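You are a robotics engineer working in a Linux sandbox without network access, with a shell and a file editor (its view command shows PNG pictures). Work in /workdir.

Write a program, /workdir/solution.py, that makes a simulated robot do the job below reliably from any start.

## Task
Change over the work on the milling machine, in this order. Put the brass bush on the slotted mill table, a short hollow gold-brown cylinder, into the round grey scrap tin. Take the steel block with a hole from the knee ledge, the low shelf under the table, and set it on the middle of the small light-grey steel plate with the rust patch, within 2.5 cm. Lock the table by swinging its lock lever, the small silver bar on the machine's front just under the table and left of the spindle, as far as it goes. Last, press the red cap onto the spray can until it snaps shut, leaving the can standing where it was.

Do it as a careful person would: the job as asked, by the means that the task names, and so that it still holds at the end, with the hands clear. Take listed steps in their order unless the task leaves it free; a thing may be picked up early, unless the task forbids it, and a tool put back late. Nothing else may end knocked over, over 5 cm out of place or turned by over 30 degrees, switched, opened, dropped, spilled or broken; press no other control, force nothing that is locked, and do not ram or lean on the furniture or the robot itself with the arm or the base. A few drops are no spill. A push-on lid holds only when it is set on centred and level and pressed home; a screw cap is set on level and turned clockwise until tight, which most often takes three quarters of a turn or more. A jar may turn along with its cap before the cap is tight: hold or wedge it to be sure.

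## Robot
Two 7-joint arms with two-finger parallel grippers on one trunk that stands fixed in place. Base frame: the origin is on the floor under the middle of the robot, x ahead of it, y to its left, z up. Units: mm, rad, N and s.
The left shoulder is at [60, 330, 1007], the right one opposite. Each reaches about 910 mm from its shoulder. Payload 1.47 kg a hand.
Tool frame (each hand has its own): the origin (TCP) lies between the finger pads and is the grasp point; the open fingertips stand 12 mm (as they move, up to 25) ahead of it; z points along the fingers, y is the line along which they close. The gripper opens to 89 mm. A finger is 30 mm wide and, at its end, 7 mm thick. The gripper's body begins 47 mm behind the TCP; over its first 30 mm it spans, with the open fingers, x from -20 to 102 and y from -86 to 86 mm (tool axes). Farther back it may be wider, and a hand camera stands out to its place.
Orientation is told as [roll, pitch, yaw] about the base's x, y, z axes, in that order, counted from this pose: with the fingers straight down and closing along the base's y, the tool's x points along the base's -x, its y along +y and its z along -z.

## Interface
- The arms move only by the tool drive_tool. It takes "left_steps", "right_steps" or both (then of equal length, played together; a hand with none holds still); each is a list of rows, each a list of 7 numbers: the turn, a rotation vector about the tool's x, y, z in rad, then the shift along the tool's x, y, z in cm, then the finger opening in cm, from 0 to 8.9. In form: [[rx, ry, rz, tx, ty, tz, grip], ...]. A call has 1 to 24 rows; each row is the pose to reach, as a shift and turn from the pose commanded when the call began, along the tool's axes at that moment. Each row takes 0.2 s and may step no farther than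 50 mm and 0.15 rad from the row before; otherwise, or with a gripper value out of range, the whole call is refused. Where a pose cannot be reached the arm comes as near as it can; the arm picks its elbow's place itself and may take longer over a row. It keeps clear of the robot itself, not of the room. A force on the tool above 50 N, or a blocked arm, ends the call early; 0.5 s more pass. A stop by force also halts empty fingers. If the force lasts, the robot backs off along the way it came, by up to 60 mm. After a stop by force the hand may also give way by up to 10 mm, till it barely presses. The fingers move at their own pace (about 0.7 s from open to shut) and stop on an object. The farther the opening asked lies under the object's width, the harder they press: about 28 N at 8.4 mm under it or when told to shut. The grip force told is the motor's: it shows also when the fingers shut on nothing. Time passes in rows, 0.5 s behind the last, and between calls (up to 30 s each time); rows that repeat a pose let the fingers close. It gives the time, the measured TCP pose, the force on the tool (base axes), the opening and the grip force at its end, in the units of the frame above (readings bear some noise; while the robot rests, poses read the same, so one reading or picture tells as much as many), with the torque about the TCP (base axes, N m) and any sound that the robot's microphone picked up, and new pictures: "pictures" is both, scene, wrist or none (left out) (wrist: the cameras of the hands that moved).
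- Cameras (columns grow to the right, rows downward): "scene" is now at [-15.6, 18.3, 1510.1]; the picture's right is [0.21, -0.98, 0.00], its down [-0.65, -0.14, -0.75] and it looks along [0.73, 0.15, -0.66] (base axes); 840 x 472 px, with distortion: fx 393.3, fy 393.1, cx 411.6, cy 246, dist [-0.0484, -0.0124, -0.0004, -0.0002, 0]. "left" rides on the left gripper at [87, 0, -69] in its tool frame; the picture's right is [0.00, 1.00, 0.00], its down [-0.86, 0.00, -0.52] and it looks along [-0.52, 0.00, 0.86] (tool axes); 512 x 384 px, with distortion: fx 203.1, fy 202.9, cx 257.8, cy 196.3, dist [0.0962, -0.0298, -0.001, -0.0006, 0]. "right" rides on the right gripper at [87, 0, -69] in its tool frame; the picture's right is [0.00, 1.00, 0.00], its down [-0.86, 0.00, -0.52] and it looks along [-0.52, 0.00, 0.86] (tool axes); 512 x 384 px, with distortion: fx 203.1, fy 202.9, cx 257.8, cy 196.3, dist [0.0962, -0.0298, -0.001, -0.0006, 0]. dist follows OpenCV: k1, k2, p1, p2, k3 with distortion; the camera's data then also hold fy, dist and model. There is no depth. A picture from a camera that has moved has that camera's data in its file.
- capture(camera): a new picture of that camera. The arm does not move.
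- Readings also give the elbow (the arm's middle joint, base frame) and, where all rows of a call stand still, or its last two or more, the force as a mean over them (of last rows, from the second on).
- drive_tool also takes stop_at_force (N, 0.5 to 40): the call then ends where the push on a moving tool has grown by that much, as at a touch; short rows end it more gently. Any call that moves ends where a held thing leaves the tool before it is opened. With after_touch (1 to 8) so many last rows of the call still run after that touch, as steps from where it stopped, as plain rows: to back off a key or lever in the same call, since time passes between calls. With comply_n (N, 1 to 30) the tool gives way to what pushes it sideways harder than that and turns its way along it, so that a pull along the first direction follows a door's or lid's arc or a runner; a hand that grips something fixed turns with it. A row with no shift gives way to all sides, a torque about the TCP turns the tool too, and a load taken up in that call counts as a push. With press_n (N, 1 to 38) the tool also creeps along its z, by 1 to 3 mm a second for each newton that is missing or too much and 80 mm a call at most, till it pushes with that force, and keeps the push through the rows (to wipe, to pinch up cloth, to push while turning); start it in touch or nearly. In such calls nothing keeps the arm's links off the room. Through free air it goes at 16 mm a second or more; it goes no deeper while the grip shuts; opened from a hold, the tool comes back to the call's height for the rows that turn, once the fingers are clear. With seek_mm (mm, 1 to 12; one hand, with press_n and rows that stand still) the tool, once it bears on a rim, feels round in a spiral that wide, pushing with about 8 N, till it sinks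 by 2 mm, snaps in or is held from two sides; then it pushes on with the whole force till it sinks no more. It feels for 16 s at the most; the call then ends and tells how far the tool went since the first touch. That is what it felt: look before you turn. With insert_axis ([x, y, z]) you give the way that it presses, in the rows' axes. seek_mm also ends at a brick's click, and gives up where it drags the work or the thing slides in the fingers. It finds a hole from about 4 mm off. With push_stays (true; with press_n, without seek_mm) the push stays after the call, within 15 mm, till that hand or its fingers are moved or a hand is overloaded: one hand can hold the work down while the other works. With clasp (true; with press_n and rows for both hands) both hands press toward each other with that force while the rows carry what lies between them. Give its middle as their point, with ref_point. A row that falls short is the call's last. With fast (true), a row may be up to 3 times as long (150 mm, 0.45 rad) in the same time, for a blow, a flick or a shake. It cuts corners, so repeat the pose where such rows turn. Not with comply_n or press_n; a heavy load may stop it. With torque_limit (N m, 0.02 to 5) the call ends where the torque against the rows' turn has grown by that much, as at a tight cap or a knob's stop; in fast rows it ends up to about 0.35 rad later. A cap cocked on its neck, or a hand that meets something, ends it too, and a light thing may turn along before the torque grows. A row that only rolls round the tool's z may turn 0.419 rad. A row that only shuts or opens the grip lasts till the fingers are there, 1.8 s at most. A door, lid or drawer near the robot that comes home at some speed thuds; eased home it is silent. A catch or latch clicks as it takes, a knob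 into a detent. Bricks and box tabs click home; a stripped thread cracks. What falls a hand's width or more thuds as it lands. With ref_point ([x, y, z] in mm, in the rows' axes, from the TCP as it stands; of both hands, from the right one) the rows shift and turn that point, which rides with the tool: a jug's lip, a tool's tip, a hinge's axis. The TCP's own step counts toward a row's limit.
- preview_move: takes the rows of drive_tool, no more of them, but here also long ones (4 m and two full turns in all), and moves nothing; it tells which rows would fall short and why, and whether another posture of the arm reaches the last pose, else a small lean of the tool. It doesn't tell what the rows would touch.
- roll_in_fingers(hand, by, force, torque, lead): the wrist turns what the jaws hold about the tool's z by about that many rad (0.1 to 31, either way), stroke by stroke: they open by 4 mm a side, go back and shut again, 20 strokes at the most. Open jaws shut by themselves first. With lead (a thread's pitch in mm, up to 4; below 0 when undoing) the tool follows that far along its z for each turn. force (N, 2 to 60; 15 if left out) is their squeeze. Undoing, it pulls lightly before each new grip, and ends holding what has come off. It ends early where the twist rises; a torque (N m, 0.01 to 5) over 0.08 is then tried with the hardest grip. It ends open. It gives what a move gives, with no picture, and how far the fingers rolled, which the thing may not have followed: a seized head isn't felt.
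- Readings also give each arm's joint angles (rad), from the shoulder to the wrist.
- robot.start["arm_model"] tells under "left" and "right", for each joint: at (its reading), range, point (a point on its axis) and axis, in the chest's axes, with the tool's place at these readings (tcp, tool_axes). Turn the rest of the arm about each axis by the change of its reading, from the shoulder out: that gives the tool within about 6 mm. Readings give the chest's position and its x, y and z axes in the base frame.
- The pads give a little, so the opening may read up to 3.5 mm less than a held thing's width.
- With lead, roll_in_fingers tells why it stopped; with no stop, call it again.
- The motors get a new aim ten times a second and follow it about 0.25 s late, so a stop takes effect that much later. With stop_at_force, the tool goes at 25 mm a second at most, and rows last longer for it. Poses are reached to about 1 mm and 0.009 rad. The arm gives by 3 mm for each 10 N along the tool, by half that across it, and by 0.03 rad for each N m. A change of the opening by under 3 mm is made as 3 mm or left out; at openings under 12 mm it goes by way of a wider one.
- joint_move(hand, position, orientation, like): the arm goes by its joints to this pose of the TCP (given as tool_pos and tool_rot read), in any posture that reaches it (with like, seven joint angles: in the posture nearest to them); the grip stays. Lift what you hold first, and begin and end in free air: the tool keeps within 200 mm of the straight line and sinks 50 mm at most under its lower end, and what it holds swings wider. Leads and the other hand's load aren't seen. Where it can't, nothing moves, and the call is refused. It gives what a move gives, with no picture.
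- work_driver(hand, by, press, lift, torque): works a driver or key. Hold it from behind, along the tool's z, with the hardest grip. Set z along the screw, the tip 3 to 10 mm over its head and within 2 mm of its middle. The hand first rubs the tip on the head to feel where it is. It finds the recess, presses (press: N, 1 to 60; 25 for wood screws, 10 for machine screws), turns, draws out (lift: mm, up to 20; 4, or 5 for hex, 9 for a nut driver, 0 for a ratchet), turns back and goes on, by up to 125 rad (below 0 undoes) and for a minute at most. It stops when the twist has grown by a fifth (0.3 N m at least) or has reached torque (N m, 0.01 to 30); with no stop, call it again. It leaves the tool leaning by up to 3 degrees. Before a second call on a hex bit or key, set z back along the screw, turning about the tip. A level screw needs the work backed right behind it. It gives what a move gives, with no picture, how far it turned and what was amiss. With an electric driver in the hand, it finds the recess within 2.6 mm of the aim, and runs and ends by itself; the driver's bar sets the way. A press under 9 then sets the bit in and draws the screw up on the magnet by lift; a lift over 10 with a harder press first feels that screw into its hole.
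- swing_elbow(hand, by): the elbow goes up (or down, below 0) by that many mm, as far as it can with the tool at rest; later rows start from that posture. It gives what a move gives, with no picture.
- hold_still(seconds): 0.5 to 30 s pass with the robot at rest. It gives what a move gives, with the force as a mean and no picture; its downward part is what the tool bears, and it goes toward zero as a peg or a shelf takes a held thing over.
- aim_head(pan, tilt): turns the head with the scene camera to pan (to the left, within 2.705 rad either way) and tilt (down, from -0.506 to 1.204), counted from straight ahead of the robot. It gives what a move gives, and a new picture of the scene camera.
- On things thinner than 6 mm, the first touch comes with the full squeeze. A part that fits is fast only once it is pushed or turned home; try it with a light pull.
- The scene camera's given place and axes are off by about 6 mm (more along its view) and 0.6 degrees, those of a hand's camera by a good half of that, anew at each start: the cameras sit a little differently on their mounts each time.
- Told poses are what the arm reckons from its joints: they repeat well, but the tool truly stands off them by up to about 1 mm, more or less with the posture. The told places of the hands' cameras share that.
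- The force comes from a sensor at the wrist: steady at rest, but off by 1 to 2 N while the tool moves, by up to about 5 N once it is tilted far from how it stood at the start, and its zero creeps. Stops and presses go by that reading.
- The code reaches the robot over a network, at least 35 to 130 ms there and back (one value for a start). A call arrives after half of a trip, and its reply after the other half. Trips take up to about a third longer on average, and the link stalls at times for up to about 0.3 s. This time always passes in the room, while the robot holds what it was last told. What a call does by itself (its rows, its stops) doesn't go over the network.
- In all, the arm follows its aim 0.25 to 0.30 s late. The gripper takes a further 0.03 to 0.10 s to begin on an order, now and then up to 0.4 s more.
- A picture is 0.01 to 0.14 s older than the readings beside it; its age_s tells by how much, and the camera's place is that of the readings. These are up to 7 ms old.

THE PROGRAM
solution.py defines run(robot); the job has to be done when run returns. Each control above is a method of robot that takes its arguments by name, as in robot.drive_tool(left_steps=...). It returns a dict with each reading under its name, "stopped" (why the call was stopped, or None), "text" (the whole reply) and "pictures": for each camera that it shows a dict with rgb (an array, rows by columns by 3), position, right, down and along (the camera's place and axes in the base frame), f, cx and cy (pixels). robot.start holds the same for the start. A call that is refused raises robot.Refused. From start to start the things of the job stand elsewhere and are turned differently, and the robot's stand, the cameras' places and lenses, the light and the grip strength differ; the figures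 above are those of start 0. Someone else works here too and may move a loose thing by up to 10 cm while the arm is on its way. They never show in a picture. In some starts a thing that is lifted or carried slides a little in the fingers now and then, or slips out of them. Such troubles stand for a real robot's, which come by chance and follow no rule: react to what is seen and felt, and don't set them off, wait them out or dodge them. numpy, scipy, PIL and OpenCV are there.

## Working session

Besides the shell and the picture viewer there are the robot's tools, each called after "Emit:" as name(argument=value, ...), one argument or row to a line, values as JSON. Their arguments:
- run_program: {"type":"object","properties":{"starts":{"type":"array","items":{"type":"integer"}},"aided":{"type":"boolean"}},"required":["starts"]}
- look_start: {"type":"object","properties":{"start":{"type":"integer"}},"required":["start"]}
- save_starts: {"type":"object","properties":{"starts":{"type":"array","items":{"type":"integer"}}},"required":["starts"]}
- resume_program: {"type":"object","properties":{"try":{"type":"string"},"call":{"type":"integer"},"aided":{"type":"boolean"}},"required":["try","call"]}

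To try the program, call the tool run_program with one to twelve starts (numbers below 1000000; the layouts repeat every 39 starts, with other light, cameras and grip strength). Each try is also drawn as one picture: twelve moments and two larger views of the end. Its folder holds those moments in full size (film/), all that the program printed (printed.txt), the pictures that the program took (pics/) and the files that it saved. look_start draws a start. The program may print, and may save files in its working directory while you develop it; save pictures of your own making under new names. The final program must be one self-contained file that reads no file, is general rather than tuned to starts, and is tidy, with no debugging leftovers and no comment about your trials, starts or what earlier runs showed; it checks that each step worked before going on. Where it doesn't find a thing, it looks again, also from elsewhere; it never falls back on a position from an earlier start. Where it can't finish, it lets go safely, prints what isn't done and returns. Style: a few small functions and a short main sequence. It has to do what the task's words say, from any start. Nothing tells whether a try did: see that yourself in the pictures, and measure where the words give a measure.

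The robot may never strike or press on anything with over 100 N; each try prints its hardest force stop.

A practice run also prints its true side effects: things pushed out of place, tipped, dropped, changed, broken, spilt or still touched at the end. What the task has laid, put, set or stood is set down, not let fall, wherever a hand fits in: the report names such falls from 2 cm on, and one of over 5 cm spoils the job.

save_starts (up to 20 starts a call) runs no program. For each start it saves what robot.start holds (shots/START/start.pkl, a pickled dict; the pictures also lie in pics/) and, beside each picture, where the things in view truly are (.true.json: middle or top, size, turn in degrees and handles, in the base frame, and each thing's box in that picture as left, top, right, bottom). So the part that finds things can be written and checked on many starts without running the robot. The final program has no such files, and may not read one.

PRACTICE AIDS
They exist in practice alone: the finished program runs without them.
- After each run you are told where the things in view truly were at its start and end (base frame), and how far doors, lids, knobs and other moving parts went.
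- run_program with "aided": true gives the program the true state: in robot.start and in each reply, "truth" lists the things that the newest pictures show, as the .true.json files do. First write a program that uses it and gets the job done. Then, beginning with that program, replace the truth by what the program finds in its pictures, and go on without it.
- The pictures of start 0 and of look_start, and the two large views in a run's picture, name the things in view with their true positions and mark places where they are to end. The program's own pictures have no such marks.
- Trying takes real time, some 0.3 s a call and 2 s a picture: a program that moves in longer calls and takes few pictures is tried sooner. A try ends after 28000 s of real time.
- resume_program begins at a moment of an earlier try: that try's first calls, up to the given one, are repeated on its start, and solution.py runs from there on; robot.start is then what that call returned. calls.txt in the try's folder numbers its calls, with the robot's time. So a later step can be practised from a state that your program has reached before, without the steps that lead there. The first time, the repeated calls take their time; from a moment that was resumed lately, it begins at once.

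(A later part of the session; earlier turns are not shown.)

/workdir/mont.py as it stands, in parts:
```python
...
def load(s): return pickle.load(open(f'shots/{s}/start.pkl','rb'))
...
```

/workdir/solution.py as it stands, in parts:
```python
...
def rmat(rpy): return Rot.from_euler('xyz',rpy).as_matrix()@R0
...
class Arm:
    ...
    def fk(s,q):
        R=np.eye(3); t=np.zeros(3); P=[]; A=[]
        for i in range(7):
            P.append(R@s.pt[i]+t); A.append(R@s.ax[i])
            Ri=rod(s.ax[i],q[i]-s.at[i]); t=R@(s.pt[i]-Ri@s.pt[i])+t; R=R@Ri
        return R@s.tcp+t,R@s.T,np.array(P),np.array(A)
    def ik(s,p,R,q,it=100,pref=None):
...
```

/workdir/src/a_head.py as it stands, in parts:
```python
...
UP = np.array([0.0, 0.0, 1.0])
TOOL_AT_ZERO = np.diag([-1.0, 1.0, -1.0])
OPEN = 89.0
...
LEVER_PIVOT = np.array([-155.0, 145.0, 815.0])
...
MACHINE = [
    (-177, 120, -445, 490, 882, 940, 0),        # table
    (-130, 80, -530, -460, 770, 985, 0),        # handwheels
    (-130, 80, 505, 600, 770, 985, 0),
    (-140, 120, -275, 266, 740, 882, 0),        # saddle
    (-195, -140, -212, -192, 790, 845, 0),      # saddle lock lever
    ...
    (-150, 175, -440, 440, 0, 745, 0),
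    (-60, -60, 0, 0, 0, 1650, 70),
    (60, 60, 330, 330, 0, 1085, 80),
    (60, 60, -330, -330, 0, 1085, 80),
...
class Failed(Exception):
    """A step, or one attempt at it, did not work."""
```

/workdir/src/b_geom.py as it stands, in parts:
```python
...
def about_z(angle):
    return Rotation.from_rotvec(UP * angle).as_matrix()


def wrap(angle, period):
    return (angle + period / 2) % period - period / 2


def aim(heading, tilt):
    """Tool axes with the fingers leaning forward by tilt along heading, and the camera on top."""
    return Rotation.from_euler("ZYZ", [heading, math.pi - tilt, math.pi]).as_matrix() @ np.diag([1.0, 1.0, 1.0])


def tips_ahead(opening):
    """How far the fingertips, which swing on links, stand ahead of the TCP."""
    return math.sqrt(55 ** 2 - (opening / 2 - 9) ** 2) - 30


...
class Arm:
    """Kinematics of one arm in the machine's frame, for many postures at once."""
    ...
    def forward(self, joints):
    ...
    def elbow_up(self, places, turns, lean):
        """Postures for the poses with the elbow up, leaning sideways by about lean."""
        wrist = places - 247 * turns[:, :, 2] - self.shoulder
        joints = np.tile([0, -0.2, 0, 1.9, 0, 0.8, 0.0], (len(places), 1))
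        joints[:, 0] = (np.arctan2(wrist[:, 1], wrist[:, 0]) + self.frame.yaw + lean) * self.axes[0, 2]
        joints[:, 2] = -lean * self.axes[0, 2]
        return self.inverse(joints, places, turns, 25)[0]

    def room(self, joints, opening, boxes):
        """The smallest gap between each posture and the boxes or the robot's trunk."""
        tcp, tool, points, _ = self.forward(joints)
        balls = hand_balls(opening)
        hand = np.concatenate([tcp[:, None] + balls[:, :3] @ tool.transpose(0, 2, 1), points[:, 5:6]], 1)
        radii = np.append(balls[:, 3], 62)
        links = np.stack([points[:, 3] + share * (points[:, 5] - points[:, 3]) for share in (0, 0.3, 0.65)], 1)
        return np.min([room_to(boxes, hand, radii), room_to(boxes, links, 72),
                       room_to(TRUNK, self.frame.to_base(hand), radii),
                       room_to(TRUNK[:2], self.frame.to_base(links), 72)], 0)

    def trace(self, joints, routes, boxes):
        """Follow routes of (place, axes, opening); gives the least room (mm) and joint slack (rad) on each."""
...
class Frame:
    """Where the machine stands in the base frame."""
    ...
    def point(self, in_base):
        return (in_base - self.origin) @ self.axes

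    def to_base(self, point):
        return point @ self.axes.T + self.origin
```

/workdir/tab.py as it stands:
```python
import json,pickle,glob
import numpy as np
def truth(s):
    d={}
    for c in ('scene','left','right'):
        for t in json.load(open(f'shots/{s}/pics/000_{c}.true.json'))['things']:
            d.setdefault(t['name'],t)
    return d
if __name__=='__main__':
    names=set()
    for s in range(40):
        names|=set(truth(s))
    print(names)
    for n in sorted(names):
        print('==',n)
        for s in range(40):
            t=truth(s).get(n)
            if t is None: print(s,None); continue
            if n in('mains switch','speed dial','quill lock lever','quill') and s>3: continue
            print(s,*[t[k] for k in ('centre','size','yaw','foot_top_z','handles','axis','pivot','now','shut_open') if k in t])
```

```bash
cd /workdir; sed -i 's/ @ np.diag(\[1.0, 1.0, 1.0\])//' src/b_geom.py; cat > src/c_hand.py <<'E'

# ---------------------------------------------------------------- moving

class Hand:
    """One arm with its gripper and camera, commanded in the machine's frame."""

    def __init__(self, job, name):
        self.job, self.robot, self.name = job, job.robot, name
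        self.arm = Arm(self.robot.start, name, job.frame)
        self.opening, self.parked = OPEN, False

    def read(self, what):
        return np.array(self.job.reply[f"{self.name}_{what}"])

    @property
    def place(self):
        return self.job.frame.point(self.read("tool_pos"))

    @property
    def axes(self):
        return self.job.frame.axes.T @ Rotation.from_euler("xyz", self.read("tool_rot")).as_matrix() @ TOOL_AT_ZERO

    def bearing(self, place):
        return math.atan2(*(place[:2] - self.arm.shoulder[:2])[::-1])

    def drive(self, poses, **limits):
        """One call through the poses; gives why it stopped early, or None."""
        place, axes = self.place, self.axes
        rows = [[*Rotation.from_matrix(axes.T @ turn).as_rotvec().tolist(), *((to - place) @ axes / 10).tolist(),
                 self.opening / 10] for to, turn in poses]
        self.job.reply = self.robot.drive_tool(**{self.name + "_steps": rows}, **limits)
        return self.job.reply["stopped"]

    def line(self, place, axes=None, step=30.0, **limits):
        """Go straight, easing in and out; gives why it stopped early, or None."""
        start, turn = self.place, self.axes
        swing = Rotation.from_matrix(turn.T @ (turn if axes is None else axes)).as_rotvec()
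        count = math.ceil(1.57 * max(np.linalg.norm(place - start) / step, np.linalg.norm(swing) / 0.13, 0.1))
        poses = [(start + share * (place - start), turn @ Rotation.from_rotvec(share * swing).as_matrix())
                 for share in (1 - np.cos(np.arange(1, count + 1) / count * math.pi)) / 2]
        for first in range(0, count, 24):
            stopped = self.drive(poses[first:first + 24], **limits)
            if stopped:
                return stopped
        return None

    def move(self, place, axes=None, **how):
        stopped = self.line(place, axes, **how)
        if stopped or np.linalg.norm(self.place - place) > 6:
            raise Failed(f"the {self.name} hand did not get through ({stopped or 'out of reach'})")

    def follow(self, route, **how):
        for place, axes, _ in route:
            self.move(place, axes, **how)

    def swing_to(self, place, axes, joints):
        """Go by the joints, so as to arrive in a chosen posture."""
        frame = self.job.frame
        angles = Rotation.from_matrix(frame.axes @ axes @ TOOL_AT_ZERO).as_euler("xyz")
        self.job.reply = self.robot.joint_move(hand=self.name, position=frame.to_base(place).tolist(),
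                                               orientation=angles.tolist(), like=joints.tolist())
        if self.job.reply["stopped"]:
            raise Failed(f"the {self.name} arm was stopped ({self.job.reply['stopped']})")

    def grip(self, opening):
        self.opening = opening
        self.drive([(self.place, self.axes)] * 4)
        return float(self.read("gripper_width"))


def costs(hand, options, joints, boxes):
    """The price of each (preference, route): low with room to spare and slack in the joints, endless if blocked."""
    room, slack = hand.arm.trace(joints, [route for _, route in options], boxes)
    price = np.array([preference for preference, _ in options])
    price = price + 0.1 * np.maximum(20 - room, 0) ** 2 + 150 * np.maximum(0.45 - slack, 0) ** 2
    return np.where((room > 1) & (slack > 0.03), price, np.inf)


def best_from_here(hand, options, boxes):
    """The best of the routes for a hand that goes on from its present posture."""
    price = costs(hand, options, np.tile(hand.read("joint angles"), (len(options), 1)), boxes)
    if np.isinf(price.min()):
        raise Failed("no free way on from here")
    return options[price.argmin()][1]


def begin_best(hands, options_for, boxes):
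    """Choose a hand, a posture and a route; park the other hand and bring this one to the route's start."""
    choices = []
    for hand in hands:
        options = [(preference + 2 * abs(lean), route, lean)
                   for (preference, route), lean in itertools.product(options_for(hand), (-0.7, 0, 0.7))]
        places, turns, _ = (np.array(part) for part in zip(*[route[0] for _, route, _ in options]))
        joints = hand.arm.elbow_up(places, turns, np.array([lean for _, _, lean in options]))
        price = costs(hand, [option[:2] for option in options], joints, boxes) + 2 * hand.parked
        now = hand.read("joint angles")
        for share in np.linspace(0.15, 0.85, 6):
            price[hand.arm.room(now + share * (joints - now), OPEN, boxes) < 10] = np.inf
        best = price.argmin()
        choices.append((price[best], hand, options[best][1], joints[best]))
    price, hand, route, joints = min(choices, key=lambda choice: choice[0])
    if np.isinf(price):
        raise Failed("neither hand has a free way there")
    for other in hands:
        if other is not hand:
            park(other, boxes)
    hand.swing_to(*route[0][:2], joints)
    hand.parked = False
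    return hand, route


def park(hand, boxes):
    """Put the hand out to its own side, clear of the work."""
    def options(_):
        side = 1 if hand.name == "left" else -1
        for heading, reach in itertools.product(np.radians([55, 70, 85]), (360, 430)):
            place = hand.arm.shoulder + reach * about_z(side * heading)[:, 0] + 200 * UP
            yield abs(heading - 1.2), [(place, aim(side * heading, 0.35), OPEN)]

    if not hand.parked:
        begin_best([hand], options, boxes)
        hand.parked = True

E
cat > dev/m1.py <<'E'

NAMES=dict(bush='blind bush',tin='scrap tin',block='half-chamfered steel block',plate='steel plate',cap='lid',can='penetrating oil can',lever='table lock lever')
class Job:
    def __init__(s,robot):
        s.robot=robot; s.reply=robot.start; s.truth={}; s.note(robot.start)
        t=s.truth['table lock lever']; yaw=math.atan2(t['axis'][1],t['axis'][0]); o=np.array(t['pivot'])-about_z(yaw)@LEVER_PIVOT
        s.frame=Frame(o[0],o[1],yaw); s.hands=[Hand(s,n) for n in('left','right')]
    def note(s,rep):
        t=rep['truth']; 
        for x in (t['things'] if isinstance(t,dict) else t): s.truth[x['name']]=x
    def get(s,k):
        t=s.truth[NAMES[k]]; p=s.frame.point(np.array(t['centre'],float)); return np.array([p[0],p[1],t['foot_top_z'][1],math.radians(t['yaw'])-s.frame.yaw])
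def show(h,tag,*ks):
    j=h.job; r=j.reply
    print(tag,np.round(h.place,1),'F',r[h.name+'_ft_force'],'M',r[h.name+'_moment'],'w',r[h.name+'_gripper_width'],r[h.name+'_finger_force'],'q',np.round(h.read('joint angles'),2).tolist(),'|',r['stopped'],[l for l in r['text'].split('\n') if not l.startswith(('left_','right_','chest','head','clock'))])
    if ks:
        j.note(j.robot.capture(camera=h.name))
        for k in ks: t=j.truth[NAMES[k]]; print('    ',k,{a:t.get(a) for a in('centre','tilt','foot_top_z','now','yaw')})
def pinch(spot,depth,width,axes): return spot[:3]-UP*depth-axes[:,2]*(tips_ahead(width)-13)
def run(robot):
    j=Job(robot); r=math.radians
    bush,tin=j.get('bush'),j.get('tin')
    def opts(h):
        for t in (15,20,25,30,35):
            a=aim(h.bearing(bush),r(t)); b=aim(h.bearing(tin),r(t)); g=pinch(bush,8,42,a); d=pinch(np.r_[tin[:2],997],8,42,b)
            yield t*.5,[(np.r_[g[:2],1150],a,70),(g+60*UP,a,70),(g,a,70),(g+65*UP,a,42),(d+69*UP,b,42),(d,b,47)]
    h,rt=begin_best(j.hands,opts,MACHINE); print(h.name,rt[0][1][:,2]); h.follow(rt[1:2]); show(h,'hover','bush')
    h.follow(rt[2:3],stop_at_force=8); h.grip(0); show(h,'grip'); h.follow(rt[3:5]); show(h,'over','bush')
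    h.line(rt[5][0]-12*UP,stop_at_force=3,step=5); show(h,'down','bush'); h.grip(47); show(h,'open','bush','tin'); h.line(h.place+60*UP,step=15); show(h,'up','bush','tin'); h.line(h.place+90*UP)
    blk,pl=j.get('block'),j.get('plate')
    def opts(h):
        for t in (35,45,55,62):
            hd=wrap(blk[3],math.pi/2); a=aim(hd,r(t)); b=aim(h.bearing(pl),r(t)); g=pinch(blk,6,42,a); d=pinch(np.r_[pl[:2],992],6,42,b)
            hv=g+55*UP-about_z(hd)[:,0]*30; col=np.array([-245,135,g[2]+15])
            yield t*.1,[(np.r_[hv[:2],1060],a,62),(hv,a,62),(g,a,62),(g+12*UP,a,42),(col,a,42),(np.r_[col[:2],1025],a,42),(d+35*UP,b,42),(d,b,62)]
    h,rt=begin_best(j.hands,opts,MACHINE); print(h.name,rt[0][1][:,2]); h.grip(62); h.follow(rt[1:2]); show(h,'hover','block')
    h.follow(rt[2:3],stop_at_force=8); h.grip(0); show(h,'grip'); h.follow(rt[3:7]); show(h,'over','block')
    h.line(rt[7][0]-12*UP,stop_at_force=3,step=5); show(h,'down','block'); h.grip(62); h.line(h.place+60*UP,step=15); show(h,'up','block'); h.line(np.r_[-260,h.place[1],1100])
    def opts(h):
        for hd,t in itertools.product((-20,0,20),(65,72)):
            a=aim(r(hd),r(t))
            def at(ang,x=-153): 
                ang=r(ang); return np.array([x,145-46*math.cos(ang)-12*math.sin(ang),815-46*math.sin(ang)+24*math.cos(ang)])-25*a[:,2]
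            yield abs(hd)*.1,[(np.r_[at(0,-230)[:2],1060],a,0),(at(0,-230),a,0),(at(0),a,0)]+[(at(x),a,0) for x in range(10,91,10)]
    h,rt=begin_best(j.hands,opts,MACHINE); print(h.name,rt[0][1][:,2]); h.grip(0); h.follow(rt[1:2]); show(h,'hover','lever')
    h.follow(rt[2:3],stop_at_force=8)
    for p,a,_ in rt[3:]:
        st=h.line(p,a,stop_at_force=20); show(h,'arc','lever')
        if st: break
    h.line(h.place+[0,-8,3]); h.line(h.place+[-80,0,10]); show(h,'back','lever'); h.line(np.r_[h.place[:2],1100]); h.grip(OPEN)
    cap,can=j.get('cap'),j.get('can'); box=(can[0],can[0],can[1],can[1],940,1075,33)
    def opts(h):
        for t in (35,45,55):
            a=aim(h.bearing(cap),r(t)); b=aim(h.bearing(can),r(t)); g=pinch(cap,17,66,a); d=pinch(np.r_[can[:2],1107],17,66,b)
            yield abs(t-42)*.1,[(np.r_[g[:2],1170],a,89),(g+60*UP,a,89),(g,a,89),(np.r_[g[:2],1145],a,66),(np.r_[d[:2],1145],b,66),(d,b,89)]
    h,rt=begin_best(j.hands,opts,MACHINE+[box]); print(h.name,rt[0][1][:,2]); h.follow(rt[1:2]); show(h,'hover','cap')
    h.follow(rt[2:3],stop_at_force=8); h.grip(0); show(h,'grip'); h.follow(rt[3:5]); show(h,'over','cap','can')
    h.line(rt[5][0]-12*UP,stop_at_force=3,step=5); show(h,'down','cap','can')
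    for k in range(8):
        h.line(h.place-(2+k)*UP*0-2*UP,step=2); show(h,'press','cap','can')
        if h.read('ft_force')[2]>32: break
    h.grip(OPEN); h.line(h.place+60*UP,step=15); show(h,'up','cap','can')
E
cat src/a_head.py src/b_geom.py src/c_hand.py dev/m1.py > solution.py
```

```text
(no output)
```

Emit:
run_program(
  starts=[0],
  aided=true,
)

```text
start 0: the program crashed; ended at 0 s after 0 calls; force stops 0; side effects: none; picture: runs/005_start0/film.png
truly, at the start (base frame, mm): blind bush middle [665.0, 235.0, 978.0], turned -90.0 degrees; scrap tin middle [684.0, 383.0, 970.0], turned -37.0 degrees; half-chamfered steel block middle [509.0, 170.0, 746.0], turned -115.0 degrees; steel plate middle [665.0, 235.0, 948.0], turned -90.0 degrees; table lock lever middle [570.0, 165.0, 815.0], turned to 0.0 degrees (shut 0.0, open 70.0); penetrating oil can middle [745.0, -270.0, 1021.0], turned -165.0 degrees; mains switch middle [558.0, -25.0, 1422.0], turned to 90.0 degrees (shut 0.0, open 90.0); speed dial middle [558.0, -25.0, 1475.0], turned to 0.0 degrees (shut -50.0, open 50.0); quill lock lever middle [693.0, -98.0, 1332.0], turned to 0.0 degrees (shut 0.0, open 80.0); quill middle [725.0, 30.0, 1292.0], slid to -0.0 (shut 0.0, open 60.0); lid middle [605.0, -130.0, 963.0], turned -90.0 degrees; spindle middle [725.0, 30.0, 1168.0], turned to 0.0 degrees (shut 0.0, open 360.0)
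truly, at the end (base frame, mm): blind bush middle [665.0, 235.0, 978.0], turned -90.0 degrees; scrap tin middle [684.0, 383.0, 970.0], turned -37.0 degrees; half-chamfered steel block middle [509.0, 170.0, 746.0], turned -115.0 degrees; steel plate middle [665.0, 235.0, 948.0], turned -90.0 degrees; table lock lever middle [570.0, 165.0, 815.0], turned to 0.0 degrees (shut 0.0, open 70.0); penetrating oil can middle [745.0, -270.0, 1021.0], turned -165.0 degrees; mains switch middle [558.0, -25.0, 1422.0], turned to 90.0 degrees (shut 0.0, open 90.0); speed dial middle [558.0, -25.0, 1475.0], turned to 0.0 degrees (shut -50.0, open 50.0); quill lock lever middle [693.0, -98.0, 1332.0], turned to 0.0 degrees (shut 0.0, open 80.0); quill middle [725.0, 30.0, 1292.0], slid to -0.0 (shut 0.0, open 60.0); lid middle [605.0, -130.0, 963.0], turned -90.0 degrees; spindle middle [725.0, 30.0, 1168.0], turned to 0.0 degrees (shut 0.0, open 360.0)
truly, parts that move: table lock lever turns from 0 (shut) to 70 (open) degrees: 0 at the start, 0 to 0 on the way, 0 at the end; mains switch turns from 0 (shut) to 90 (open) degrees: 90 at the start, 90 to 90 on the way, 90 at the end; speed dial turns from -50 (shut) to 50 (open) degrees: 0 at the start, 0 to 0 on the way, 0 at the end; quill lock lever turns from 0 (shut) to 80 (open) degrees: 0 at the start, 0 to 0 on the way, 0 at the end; quill slides from 0 (shut) to 60 (open) mm: -0 at the start, -0 to -0 on the way, -0 at the end; spindle turns from 0 (shut) to 360 (open) degrees: 0 at the start, 0 to 0 on the way, 0 at the end
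Traceback (most recent call last):
  File "solution.py", line 335, in run
    h,rt=begin_best(j.hands,opts,MACHINE); print(h.name,rt[0][1][:,2]); h.follow(rt[1:2]); show(h,'hover','bush')
         ~~~~~~~~~~^^^^^^^^^^^^^^^^^^^^^^
  File "solution.py", line 288, in begin_best
    raise Failed("neither hand has a free way there")
<run_path>.Failed: neither hand has a free way there
```

```bash
cd /workdir; cat > t2.py <<'E'
import pickle,sys
exec(open('solution.py').read())
from tab import truth
np.set_printoptions(precision=2,suppress=True,linewidth=150)
class R: pass
r=R(); r.start=pickle.load(open('shots/0/start.pkl','rb')); r.start['truth']=list(truth(0).values())
j=Job(r); h=j.hands[0]; bush=j.get('bush'); print(j.frame.origin,bush)
a=aim(h.bearing(bush),.4); g=pinch(bush,8,42,a)
q=h.arm.elbow_up(np.array([np.r_[g[:2],1150]]),a[None],np.array([0.])); print(q,h.arm.forward(q)[0],g)
print(h.arm.room(q,70,MACHINE)); print(h.arm.trace(q,[[(np.r_[g[:2],1150],a,70),(g,a,70)]],MACHINE))
now=h.read('joint angles')
for s in np.linspace(0,1,8): print(h.arm.room(now+s*(q-now),89,MACHINE),h.arm.forward(now+s*(q-now))[0])
for b in MACHINE: print(b,h.arm.room(q,70,[b]))
E
python3 t2.py | head -24
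```

```text
[725.  30.   0.] [ -60.    205.   1001.     -1.57]
[[ 0.16  0.15 -0.    1.47  0.    1.12 -0.  ]] [[ -64.11  205.64 1150.  ]] [ -64.11  205.64 1002.83]
[-24.67]
(array([-24.67]), array([1.05]))
[154.4] [[-393.61  177.85 1267.6 ]]
[147.15] [[-364.16  153.4  1269.34]]
[101.3] [[-325.26  134.23 1264.25]]
[56.41] [[-278.37  123.41 1252.26]]
[48.83] [[-225.74  123.61 1233.79]]
[4.33] [[-170.3   136.79 1209.73]]
[-38.79] [[-115.31  164.04 1181.31]]
[-24.67] [[ -64.11  205.64 1150.  ]]
(-177, 120, -445, 490, 882, 940, 0) [195.01]
(-130, 80, -530, -460, 770, 985, 0) [239.38]
(-130, 80, 505, 600, 770, 985, 0) [239.38]
(-140, 120, -275, 266, 740, 882, 0) [239.38]
(-195, -140, -212, -192, 790, 845, 0) [239.38]
(-277, 120, -168, 164, 0, 728, 0) [239.38]
(-390, -277, -90, 90, 0, 690, 0) [239.38]
(-260, -195, -140, 0, 728, 762, 0) [239.38]
(-110, 60, -72, 95, 940, 965, 0) [184.88]
(-10, 45, -160, 165, 940, 995, 0) [153.78]
(15, 15, 124, 124, 940, 1045, 12) [120.25]
(15, 15, -112, -112, 940, 1045, 12) [239.38]
```

```bash
cd /workdir; cat > fake.py <<'E'
"kinematic stand-in for the robot (no contacts)"
import pickle,numpy as np,kin
from scipy.spatial.transform import Rotation as Rot
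from tab import truth
def full_truth(s):
    t=truth(s)
    if 'lid' not in t:
        p=np.array(t['table lock lever']['pivot']); t['lid']=dict(name='lid',centre=list(p+[35,-305,148]),foot_top_z=[940,985],yaw=0)
    return t
class Fake:
    class Refused(Exception): pass
    def __init__(f,s):
        f.start=pickle.load(open(f'shots/{s}/start.pkl','rb')); f.t=full_truth(s); f.start['truth']=list(f.t.values())
        f.arm={h:kin.Arm(f.start,h) for h in('left','right')}; f.q={h:f.arm[h].at.copy() for h in f.arm}; f.w={h:89. for h in f.arm}
    def rep(f):
        r=dict(stopped=None,text='',truth=list(f.t.values()),clock=0,pictures={})
        for h in f.arm:
            p,R,_,_=f.arm[h].fk(f.q[h]); r[h+'_tool_pos']=p.tolist(); r[h+'_tool_rot']=Rot.from_matrix(R@kin.R0).as_euler('xyz').tolist()
            r[h+'_joint angles']=f.q[h].tolist(); r[h+'_ft_force']=[0,0,0]; r[h+'_moment']=[0,0,0]; r[h+'_gripper_width']=f.w[h]; r[h+'_finger_force']=0
        return r
    def drive_tool(f,left_steps=None,right_steps=None,**k):
        for h,rows in(('left',left_steps),('right',right_steps)):
            if rows:
                p,R,_,_=f.arm[h].fk(f.q[h])
                for r in rows:
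                    f.q[h],_=f.arm[h].ik(p+R@np.array(r[3:6])*10,R@Rot.from_rotvec(r[:3]).as_matrix(),f.q[h],it=10); f.w[h]=r[6]*10
        return f.rep()
    def joint_move(f,hand,position,orientation,like):
        f.q[hand],_=f.arm[hand].ik(np.array(position),kin.rmat(orientation),like); return f.rep()
    def capture(f,camera): return f.rep()
E
sed -i 's/(np.r_\[g\[:2\],1150\],a,70),(g+60\*UP,a,70)/(np.r_[-190,g[1],1090],a,70),(g+60*UP,a,70)/' dev/m1.py
cat src/a_head.py src/b_geom.py src/c_hand.py dev/m1.py > solution.py
cat > t3.py <<'E'
import sys,time
exec(open('solution.py').read())
from fake import Fake
def show(*a): pass
_c=costs
for s in map(int,sys.argv[1:]):
    t=time.time(); print('start',s)
    try: run(Fake(s))
    except Failed as e: print('FAILED',e)
    print(round(time.time()-t),'s')
E
python3 t3.py 0 20 22 23
```

```text
start 0
left [ 0.2556915  -0.04011427 -0.96592583]
right [ 0.74240388 -0.34618861 -0.57357644]
right [ 0.95105652  0.         -0.30901699]
right [ 0.76894401  0.28237419 -0.57357644]
1 s
start 20
FAILED neither hand has a free way there
0 s
start 22
FAILED neither hand has a free way there
0 s
start 23
left [ 0.25609949 -0.03742126 -0.96592583]
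left [ 0.81466464  0.0856247  -0.57357644]
right [ 0.95105652  0.         -0.30901699]
FAILED neither hand has a free way there
1 s
```

```bash
cd /workdir; cat > dbg.py <<'E'
def explain(hands,options_for,boxes):
    for hand in hands:
        opts=[(p,r,l) for (p,r),l in itertools.product(options_for(hand),(-.7,0,.7))]
        places,turns,_=(np.array(x) for x in zip(*[r[0] for _,r,_ in opts])); q=hand.arm.elbow_up(places,turns,np.array([l for *_,l in opts]))
        n=len(opts[0][1]); res=[hand.arm.trace(q,[r[:k] for _,r,_ in opts],boxes) for k in range(1,n+1)]
        now=hand.read('joint angles'); sw=np.min([hand.arm.room(now+s*(q-now),OPEN,boxes) for s in np.linspace(.15,.85,6)],0)
        sc=[sum((r[0][i]>1)&(r[1][i]>.03) for r in res) for i in range(len(opts))]
        for i in np.argsort(sc)[::-1][:4]:
            a=opts[i][1][0][1]
            print(hand.name,'tilt %.0f head %.0f lean %.1f swing %.0f'%(np.degrees(np.arccos(-a[2,2])),np.degrees(np.arctan2(a[1,2],a[0,2])),opts[i][2],sw[i]),'room',[int(r[0][i]) for r in res],'slack',[round(float(r[1][i]),2) for r in res])
_bb=begin_best
def begin_best(hands,o,b,**k):
    try: return _bb(hands,o,b,**k)
    except Failed: explain(hands,o,b); raise
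E
sed -i 's/^_c=costs/exec(open("dbg.py").read())/' t3.py; python3 t3.py 20 22 23
```

```text
start 20
left tilt 35 head -2 lean 0.7 swing 129 room [134, -5, -23, -23, -41, -41] slack [0.92, -1.0, -1.0, -1.0, -1.0, -1.0]
left tilt 35 head -2 lean 0.0 swing 130 room [134, -23, -23, -23, -41, -41] slack [0.94, -1.0, -1.0, -1.0, -1.0, -1.0]
left tilt 35 head -2 lean -0.7 swing 121 room [103, -5, -23, -23, -41, -41] slack [0.92, -1.0, -1.0, -1.0, -1.0, -1.0]
left tilt 30 head -2 lean 0.7 swing 112 room [113, -32, -41, -41, -41, -41] slack [0.77, -1.0, -1.0, -1.0, -1.0, -1.0]
right tilt 35 head 48 lean 0.7 swing -40 room [87, 48, 28, 28, 28, 28] slack [0.91, 0.91, 0.91, 0.91, 0.75, 0.75]
right tilt 35 head 48 lean 0.0 swing -31 room [87, 48, 28, 28, 28, 28] slack [0.89, 0.89, 0.89, 0.89, 0.77, 0.77]
right tilt 35 head 48 lean -0.7 swing -19 room [87, 48, 28, 28, 26, 21] slack [0.89, 0.89, 0.89, 0.89, 0.76, 0.76]
right tilt 30 head 48 lean 0.7 swing -45 room [72, 45, 27, 27, 27, 27] slack [0.99, 0.99, 0.99, 0.99, 0.56, 0.56]
FAILED neither hand has a free way there
1 s
start 22
right tilt 20 head -85 lean 0.7 swing -51 room [148] slack [1.33]
right tilt 20 head -85 lean 0.0 swing -46 room [153] slack [1.32]
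right tilt 20 head -85 lean -0.7 swing -51 room [188] slack [0.91]
right tilt 20 head -85 lean 0.7 swing -48 room [92] slack [1.17]
left tilt 35 head -10 lean 0.7 swing 84 room [127, 74, 46, 46, 46, 38] slack [0.59, 0.59, 0.59, 0.59, 0.59, 0.59]
left tilt 35 head -10 lean 0.0 swing 72 room [131, 74, 46, 46, 46, 38] slack [0.58, 0.58, 0.58, 0.58, 0.58, 0.58]
left tilt 35 head -10 lean -0.7 swing 63 room [134, 74, 46, 46, 46, 38] slack [0.6, 0.6, 0.6, 0.6, 0.6, 0.6]
left tilt 30 head -10 lean 0.7 swing 81 room [114, 74, 46, 46, 46, 38] slack [0.67, 0.67, 0.67, 0.67, 0.67, 0.67]
right tilt 35 head 48 lean 0.7 swing 17 room [87, 43, 25, 25, -41, -49] slack [1.2, 0.82, 0.82, 0.81, -1.0, -1.0]
right tilt 35 head 48 lean 0.0 swing 34 room [87, 43, 25, 25, -41, -49] slack [1.2, 0.84, 0.84, 0.83, -1.0, -1.0]
right tilt 35 head 48 lean -0.7 swing 39 room [87, 43, 25, 25, -41, -49] slack [1.18, 0.81, 0.81, 0.8, -1.0, -1.0]
right tilt 30 head 48 lean 0.7 swing 8 room [71, 44, 24, 24, -49, -49] slack [1.07, 0.65, 0.65, 0.63, -1.0, -1.0]
FAILED neither hand has a free way there
0 s
start 23
left [ 0.25609949 -0.03742126 -0.96592583]
left [ 0.81466464  0.0856247  -0.57357644]
right [ 0.95105652  0.         -0.30901699]
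left tilt 55 head -35 lean 0.7 swing -27 room [11, 11, 11, 11, -5, -5] slack [0.78, 0.78, 0.78, 0.78, -1.0, -1.0]
left tilt 55 head -35 lean 0.0 swing -17 room [11, 11, 11, 11, 3, 3] slack [0.82, 0.82, 0.82, 0.82, -1.0, -1.0]
left tilt 55 head -35 lean -0.7 swing -8 room [11, 11, 11, 11, -5, -5] slack [0.78, 0.78, 0.78, 0.78, -1.0, -1.0]
left tilt 45 head -35 lean 0.7 swing -32 room [-1, -1, -1, -1, -1, -32] slack [0.47, 0.47, 0.47, 0.47, -1.0, -1.0]
right tilt 55 head 17 lean 0.7 swing 47 room [14, -3, -3, -3, -3, -3] slack [1.32, 1.16, 1.15, 1.15, 1.15, 1.15]
right tilt 55 head 17 lean 0.0 swing 45 room [14, -3, -3, -3, -3, -3] slack [1.32, 1.09, 1.04, 1.04, 1.04, 1.04]
right tilt 55 head 17 lean -0.7 swing 40 room [14, -3, -3, -3, -3, -3] slack [1.32, 1.16, 1.15, 1.15, 1.15, 1.15]
right tilt 45 head 17 lean 0.7 swing 39 room [-2, -7, -7, -7, -7, -7] slack [1.23, 1.23, 1.2, 1.2, 1.2, 1.2]
FAILED neither hand has a free way there
1 s
```

```bash
cd /workdir; python3 - <<'E'
import re
s=open('src/a_head.py').read()
s=s.replace("    (-60, -60, 0, 0, 0, 1650, 70),\n","    (-60, -60, 0, 0, 0, 1650, 50),\n")
open('src/a_head.py','w').write(s)
s=open('src/b_geom.py').read()
s=s.replace('''    def room(self, joints, opening, boxes):''','''    def tucked(self, heading):
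        """The posture with the hand drawn in close, above everything on the table."""
        return np.array([(heading + self.frame.yaw) * self.axes[0, 2], -0.9, 0, 2.15, 0, 1.85, 0])

    def way(self, start, goal, boxes):
        """Postures from start to goal in short hops: direct if there is room, else with the hand drawn in."""
        wrists = self.forward(np.array([start, goal]))[0] - self.shoulder
        drawn_in = [self.tucked(math.atan2(y, x)) for x, y, _ in wrists]
        for vias, least in (([], 40), (drawn_in[:1], 40), (drawn_in[1:], 40), (drawn_in, 3)):
            legs = list(itertools.pairwise([start, *vias, goal]))
            if self.room(np.vstack([np.linspace(*leg, 12)[1:] for leg in legs])[:-1], OPEN, boxes).min() > least:
                return np.vstack([np.linspace(a, b, 2 + int(abs(b - a)[:6].max()))[1:] for a, b in legs])
        return None

    def room(self, joints, opening, boxes):''')
open('src/b_geom.py','w').write(s)
s=open('src/c_hand.py').read()
a=s.index('    def swing_to'); b=s.index('    def grip')
s=s[:a]+'''    def swing(self, postures):
        """Go by the joints, so as to arrive in a chosen posture."""
        frame = self.job.frame
        for joints, place, axes in zip(postures, *self.arm.forward(postures)[:2]):
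            angles = Rotation.from_matrix(frame.axes @ axes @ TOOL_AT_ZERO).as_euler("xyz")
            self.job.reply = self.robot.joint_move(hand=self.name, position=frame.to_base(place).tolist(),
                                                   orientation=angles.tolist(), like=joints.tolist())
            if self.job.reply["stopped"]:
                raise Failed(f"the {self.name} arm was stopped ({self.job.reply['stopped']})")

    def park(self, boxes):
        """Draw the hand in and turn it out to its own side, clear of the work."""
        if not self.parked:
            way = self.arm.way(self.read("joint angles"), self.arm.tucked(1.1 if self.name == "left" else -1.1), boxes)
            if way is None:
                raise Failed(f"no free way back for the {self.name} arm")
            self.swing(way)
            self.parked = True

'''+s[b:]
a=s.index('def begin_best')
s=s[:a]+'''def begin_best(hands, options_for, boxes):
    """Choose a hand, a posture and a route; park the other hand and bring this one to the route's start."""
    choices = []
    for hand in hands:
        options, leans = zip(*itertools.product(options_for(hand), (-0.7, 0, 0.7)))
        places, turns, _ = (np.array(part) for part in zip(*[route[0] for _, route in options]))
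        joints = hand.arm.elbow_up(places, turns, np.array(leans))
        price = costs(hand, options, joints, boxes) + 2 * np.abs(leans) + 2 * hand.parked
        choices += [(price[i], hand, options[i][1], joints[i]) for i in np.flatnonzero(np.isfinite(price))]
    for _, hand, route, joints in sorted(choices, key=lambda choice: choice[0]):
        way = hand.arm.way(hand.read("joint angles"), joints, boxes)
        if way is not None:
            for other in hands:
                if other is not hand:
                    other.park(boxes)
            hand.parked = False
            hand.swing(way)
            return hand, route
    raise Failed("neither hand has a free way there")

'''
open('src/c_hand.py','w').write(s)
s=open('dev/m1.py').read()
s=s.replace('''        for t in (35,45,55):
            a=aim(h.bearing(cap),r(t));''','''        for t,hd in itertools.product((35,45,55),range(-60,61,15)):
            a=aim(r(hd),r(t));''').replace("yield abs(t-42)*.1,[(np.r_[g[:2],1170],a,89),","yield abs(t-42)*.1+abs(r(hd)-h.bearing(cap)),[(np.r_[-220,g[1],1170],a,89),(np.r_[g[:2],1150],a,89),")
s=s.replace('''h.follow(rt[1:2]); show(h,'hover','cap')''','''h.follow(rt[1:3]); rt=rt[1:]; show(h,'hover','cap')''')
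s=s.replace("print(h.name,rt[0][1][:,2])","a=rt[0][1]; print(h.name,'tilt %.0f head %.0f'%(np.degrees(np.arccos(-a[2,2])),np.degrees(np.arctan2(a[1,2],a[0,2]))),end='; ')")
open('dev/m1.py','w').write(s)
E
cat src/a_head.py src/b_geom.py src/c_hand.py dev/m1.py > solution.py; python3 t3.py $(seq 0 38) | paste -sd' ' | sed 's/start/\nstart/g' | cut -c1-900
```

```text
start 0 left tilt 15 head -9; right tilt 55 head -25; right tilt 72 head 0; right tilt 55 head 30; 1 s 
start 1 left tilt 15 head -9; left tilt 55 head -45; right tilt 72 head 0; right tilt 55 head 30; 1 s 
start 2 left tilt 15 head -7; left tilt 45 head 14; right tilt 72 head 0; right tilt 35 head -30; 1 s 
start 3 left tilt 15 head -3; left tilt 55 head -32; right tilt 72 head 0; right tilt 55 head 30; 1 s 
start 4 left tilt 20 head -7; left tilt 45 head 14; right tilt 72 head 0; right tilt 35 head -30; 1 s 
start 5 left tilt 15 head -13; left tilt 62 head -38; right tilt 72 head 0; right tilt 35 head -30; 1 s 
start 6 left tilt 15 head -7; left tilt 62 head 2; right tilt 72 head 0; right tilt 55 head 30; 1 s 
start 7 right tilt 15 head 47; left tilt 62 head 8 lean 0.7 swing 173 room [137, 75, 20, 20, 20, 20, 20, 20] slack [1.37, 0.63, 0.55, 0.55, 0.55, 0.55, 0.55, 0.55] left tilt 62 head 8 lean 0.0 swing 194 room [137, 75, 20, 20, 20, 20, 20, 20] slack [1.37, 0.4, 0.36, 0.36, 0.36, 0.36, 0.36, 0.36] left tilt 55 head 8 lean 0.7 swing 174 room [137, 75, 20, 20, 20, 20, 20, 20] slack [1.34, 0.86, 0.78, 0.78, 0.78, 0.78, 0.69, 0.69] left tilt 55 head 8 lean 0.0 swing 194 room [137, 75, 20, 20, 20, 20, 20, 20] slack [1.36, 0.52, 0.47, 0.47, 0.47, 0.47, 0.47, 0.47] right tilt 62 head 8 lean 0.7 swing -2 room [137, 75, 20, 20, 20, 20, 20, 20] slack [0.63, 0.34, 0.19, 0.19, 0.19, 0.19, 0.19, 0.11] right tilt 35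 head 8 lean 0.7 swing -12 room [137, 40, 10, 10, 10, 10, 10, 10] slack [0.82, 0.57, 0.57, 0.57, 0.57, 0.57, 0.57, 0.57] right tilt 45 head 8 lean 0.7 swing -9 room [137, 62, 20, 20, 20, 20, 2
start 8 left tilt 15 head -14; left tilt 45 head 14; right tilt 72 head 0; right tilt 35 head -30; 1 s 
start 9 left tilt 15 head -5; right tilt 55 head 2; right tilt 72 head 0; right tilt 55 head 15; 1 s 
start 10 left tilt 15 head -13; left tilt 45 head 14; right tilt 72 head 0; right tilt 55 head 30; 1 s 
start 11 left tilt 15 head -3; right tilt 55 head 14; right tilt 72 head 0; right tilt 55 head 15; 1 s 
start 12 left tilt 15 head -7; right tilt 62 head -27; right tilt 72 head 0; right tilt 55 head 30; 1 s 
start 13 left tilt 15 head -8; left tilt 45 head 14; right tilt 72 head 0; right tilt 55 head 30; 1 s 
start 14 left tilt 15 head -9; right tilt 62 head 33; right tilt 72 head 0; right tilt 35 head -30; 1 s 
start 15 left tilt 15 head -9; right tilt 62 head 15; right tilt 72 head 0; right tilt 35 head -30; 1 s 
start 16 left tilt 15 head -10; right tilt 55 head -9; right tilt 72 head 0; right tilt 35 head -30; 1 s 
start 17 left tilt 15 head -4; right tilt 45 head 14; right tilt 72 head 0; right tilt 55 head 30; 1 s 
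start 18 left tilt 15 head -6; right tilt 62 head -25; right tilt 72 head 0; right tilt 45 head -45; 1 s 
start 19 left tilt 15 head -3; left tilt 62 head -33; right tilt 72 head 0; right tilt 55 head 30; 1 s 
start 20 right tilt 30 head 48; left tilt 62 head 14 lean 0.7 swing 151 room [130, 69, 20, 20, 20, 20, 20, 20] slack [1.22, 0.69, 0.58, 0.58, 0.58, 0.58, 0.58, 0.58] left tilt 62 head 14 lean 0.0 swing 186 room [130, 69, 20, 20, 20, 20, 20, 20] slack [1.23, 0.53, 0.48, 0.48, 0.48, 0.48, 0.48, 0.48] left tilt 62 head 14 lean -0.7 swing 184 room [130, 69, 20, 20, 20, 20, 20, 20] slack [1.22, 0.26, 0.18, 0.18, 0.18, 0.18, 0.18, 0.18] left tilt 55 head 14 lean 0.7 swing 164 room [130, 68, 20, 20, 20, 20, 20, 20] slack [1.27, 0.89, 0.79, 0.79, 0.79, 0.79, 0.57, 0.57] right tilt 45 head 14 lean -0.7 swing -59 room [86, 16, 6, 6, 6, 6, 6, 6] slack [0.59, 0.33, 0.33, 0.33, 0.33, 0.33, 0.33, 0.33] right tilt 45 head 14 lean 0.0 swing -39 room [130, 55, 20, 20, 20, 20, 20, 20] slack [0.63, 0.43, 0.43, 0.43, 0.43, 0.43, 0.43, 0.43] right tilt 45 head 14 lean 0.7 swing -10 room [130, 55, 20, 20, 20,
start 21 left tilt 15 head -7; left tilt 45 head 14; right tilt 72 head 0; right tilt 55 head 30; 1 s 
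start 22 left tilt 15 head -10; right tilt 62 head -28; right tilt 72 head 0; right tilt 35 head 30; 1 s 
start 23 left tilt 15 head -8; left tilt 45 head 6; right tilt 72 head 0; right tilt 35 head -30; 1 s 
start 24 left tilt 15 head -8; right tilt 45 head 14; right tilt 72 head 0; right tilt 55 head 15; 1 s 
start 25 left tilt 15 head -14; left tilt 45 head 12; right tilt 72 head 0; right tilt 55 head 30; 1 s 
start 26 left tilt 15 head -2; left tilt 45 head 14; right tilt 72 head 0; right tilt 35 head -30; 1 s 
start 27 left tilt 15 head -14; right tilt 62 head 10; right tilt 72 head 0; right tilt 55 head 30; 1 s 
start 28 left tilt 15 head -3; right tilt 55 head 14; right tilt 72 head 0; right tilt 35 head -30; 1 s 
start 29 left tilt 15 head -8; left tilt 45 head 14; right tilt 72 head 0; right tilt 55 head 30; 1 s 
start 30 left tilt 15 head -3; right tilt 55 head 14; right tilt 72 head 0; right tilt 35 head -30; 1 s 
start 31 left tilt 15 head -9; left tilt 45 head 14; right tilt 72 head 0; right tilt 55 head 30; 1 s 
start 32 left tilt 15 head -9; right tilt 62 head 5; right tilt 72 head 0; right tilt 55 head 15; 1 s 
start 33 left tilt 15 head -13; right tilt 62 head 9; right tilt 72 head 0; right tilt 55 head 30; 1 s 
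start 34 left tilt 20 head -14; left tilt 45 head 14; right tilt 72 head 0; right tilt 35 head -30; 1 s 
start 35 left tilt 15 head -7; left tilt 62 head -6; right tilt 72 head 0; right tilt 55 head 30; 1 s 
start 36 left tilt 15 head -8; right tilt 45 head 2; right tilt 72 head 0; right tilt 55 head 30; 1 s 
start 37 left tilt 15 head -9; right tilt 45 head 14; right tilt 72 head 0; right tilt 55 head 15; 1 s 
start 38 left tilt 15 head -8; right tilt 45 head 14; right tilt 72 head 0; right tilt 55 head 15; 1 s
```

Emit:
run_program(
  starts=[0],
  aided=true,
)

```text
start 0: the program ran to its end; ended at 140 s after 95 calls; force stops 0; side effects: none; picture: runs/006_start0/film.png
truly, at the start (base frame, mm): blind bush middle [665.0, 235.0, 978.0], turned -90.0 degrees; scrap tin middle [684.0, 383.0, 970.0], turned -37.0 degrees; half-chamfered steel block middle [509.0, 170.0, 746.0], turned -115.0 degrees; steel plate middle [665.0, 235.0, 948.0], turned -90.0 degrees; table lock lever middle [570.0, 165.0, 815.0], turned to 0.0 degrees (shut 0.0, open 70.0); penetrating oil can middle [745.0, -270.0, 1021.0], turned -165.0 degrees; mains switch middle [558.0, -25.0, 1422.0], turned to 90.0 degrees (shut 0.0, open 90.0); speed dial middle [558.0, -25.0, 1475.0], turned to 0.0 degrees (shut -50.0, open 50.0); quill lock lever middle [693.0, -98.0, 1332.0], turned to 0.0 degrees (shut 0.0, open 80.0); quill middle [725.0, 30.0, 1292.0], slid to -0.0 (shut 0.0, open 60.0); lid middle [605.0, -130.0, 963.0], turned -90.0 degrees; spindle middle [725.0, 30.0, 1168.0], turned to 0.0 degrees (shut 0.0, open 360.0)
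truly, at the end (base frame, mm): blind bush middle [685.0, 383.0, 974.0], turned -76.0 degrees; scrap tin middle [684.0, 383.0, 970.0], turned -37.0 degrees; half-chamfered steel block middle [665.0, 236.0, 974.0], turned -46.0 degrees; steel plate middle [665.0, 235.0, 948.0], turned -90.0 degrees; table lock lever middle [570.0, 170.0, 806.0], turned to 61.7 degrees (shut 0.0, open 70.0); penetrating oil can middle [745.0, -270.0, 1021.0], turned -165.0 degrees; lid middle [745.0, -270.0, 1093.0], turned -116.0 degrees; flat file middle [731.0, -376.0, 947.0], turned -94.0 degrees; quill lock lever middle [693.0, -98.0, 1332.0], turned to 0.0 degrees (shut 0.0, open 80.0); spindle middle [725.0, 30.0, 1168.0], turned to 0.0 degrees (shut 0.0, open 360.0); quill middle [725.0, 30.0, 1292.0], slid to -0.0 (shut 0.0, open 60.0); right table handwheel middle [678.0, -486.0, 858.0], turned to 0.0 degrees (shut 0.0, open 360.0); saddle lock lever middle [563.0, -172.0, 805.0], turned to 0.0 degrees (shut 0.0, open 70.0); mill table middle [699.0, 54.0, 911.0], slid to 0.0 (shut -60.0, open 60.0); mains switch middle [558.0, -25.0, 1422.0], turned to 90.0 degrees (shut 0.0, open 90.0); speed dial middle [558.0, -25.0, 1475.0], turned to 0.0 degrees (shut -50.0, open 50.0)
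truly, parts that move: table lock lever turns from 0 (shut) to 70 (open) degrees: 0 at the start, 0 to 61.7 on the way, 61.7 at the end; mains switch turns from 0 (shut) to 90 (open) degrees: 90 at the start, 90 to 90 on the way, 90 at the end; speed dial turns from -50 (shut) to 50 (open) degrees: 0 at the start, 0 to 0 on the way, 0 at the end; quill lock lever turns from 0 (shut) to 80 (open) degrees: 0 at the start, 0 to 0 on the way, 0 at the end; quill slides from 0 (shut) to 60 (open) mm: -0 at the start, -0 to -0 on the way, -0 at the end; spindle turns from 0 (shut) to 360 (open) degrees: 0 at the start, 0 to 0 on the way, 0 at the end; mill table slides from -60 (shut) to 60 (open) mm: 0 at the start, 0 to 0 on the way, 0 at the end; saddle slides from -20 (shut) to 40 (open) mm: 0 at the start, 0 to 0 on the way, 0 at the end
.22] | None ["right joints allow a turn about the tool's z of: [3.84, -3.84]"]
     cap {'centre': [745.0, -270.0, 1094.0], 'tilt': 1, 'foot_top_z': [1071.0, 1117.0], 'now': None, 'yaw': -116.0}
     can {'centre': [745.0, -270.0, 1021.0], 'tilt': 0, 'foot_top_z': [940.0, 1101.0], 'now': None, 'yaw': -165.0}
press [  14.4 -300.6 1102. ] F [-2.0, 0.5, 10.5] M [-0.04, 0.09, -0.05] w 65.1 27.6 q [0.45, 0.18, -0.35, 1.93, 0.29, 0.08, -0.22] | None ["right joints allow a turn about the tool's z of: [3.84, -3.84]"]
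     cap {'centre': [745.0, -270.0, 1094.0], 'tilt': 1, 'foot_top_z': [1070.0, 1117.0], 'now': None, 'yaw': -116.0}
     can {'centre': [745.0, -270.0, 1021.0], 'tilt': 0, 'foot_top_z': [940.0, 1101.0], 'now': None, 'yaw': -165.0}
press [  14.3 -300.6 1101.8] F [-2.2, 0.4, 12.2] M [-0.03, 0.07, -0.05] w 65.1 28.0 q [0.45, 0.18, -0.35, 1.93, 0.3, 0.07, -0.23] | None ["right joints allow a turn about the tool's z of: [3.84, -3.84]"]
     cap {'centre': [745.0, -270.0, 1094.0], 'tilt': 1, 'foot_top_z': [1070.0, 1117.0], 'now': None, 'yaw': -116.0}
     can {'centre': [745.0, -270.0, 1021.0], 'tilt': 0, 'foot_top_z': [940.0, 1101.0], 'now': None, 'yaw': -165.0}
press [  14.2 -300.4 1100.9] F [-3.1, 0.8, 14.3] M [-0.11, 0.26, -0.03] w 65.1 28.0 q [0.45, 0.18, -0.35, 1.93, 0.29, 0.07, -0.23] | None ["right joints allow a turn about the tool's z of: [3.84, -3.84]", 'heard: snap']
     cap {'centre': [745.0, -270.0, 1093.0], 'tilt': 0, 'foot_top_z': [1070.0, 1116.0], 'now': None, 'yaw': -116.0}
     can {'centre': [745.0, -270.0, 1021.0], 'tilt': 0, 'foot_top_z': [940.0, 1102.0], 'now': None, 'yaw': -165.0}
press [  14.2 -300.4 1100.9] F [-3.3, 0.7, 16.7] M [-0.13, 0.27, -0.01] w 65.1 27.8 q [0.44, 0.18, -0.35, 1.93, 0.3, 0.06, -0.23] | None ["right joints allow a turn about the tool's z of: [4.014, -3.84]"]
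     cap {'centre': [745.0, -270.0, 1093.0], 'tilt': 0, 'foot_top_z': [1070.0, 1116.0], 'now': None, 'yaw': -116.0}
     can {'centre': [745.0, -270.0, 1021.0], 'tilt': 0, 'foot_top_z': [940.0, 1101.0], 'now': None, 'yaw': -165.0}
up [  15.6 -300.3 1147.3] F [-1.2, 0.3, 1.4] M [-0.04, 0.07, -0.06] w 88.9 0.0 q [0.49, 0.15, -0.42, 1.84, 0.18, 0.21, -0.13] | None ["right joints allow a turn about the tool's z of: [3.84, -3.142]"]
     cap {'centre': [745.0, -270.0, 1093.0], 'tilt': 0, 'foot_top_z': [1070.0, 1116.0], 'now': None, 'yaw': -116.0}
     can {'centre': [745.0, -270.0, 1021.0], 'tilt': 0, 'foot_top_z': [940.0, 1101.0], 'now': None, 'yaw': -165.0}
```

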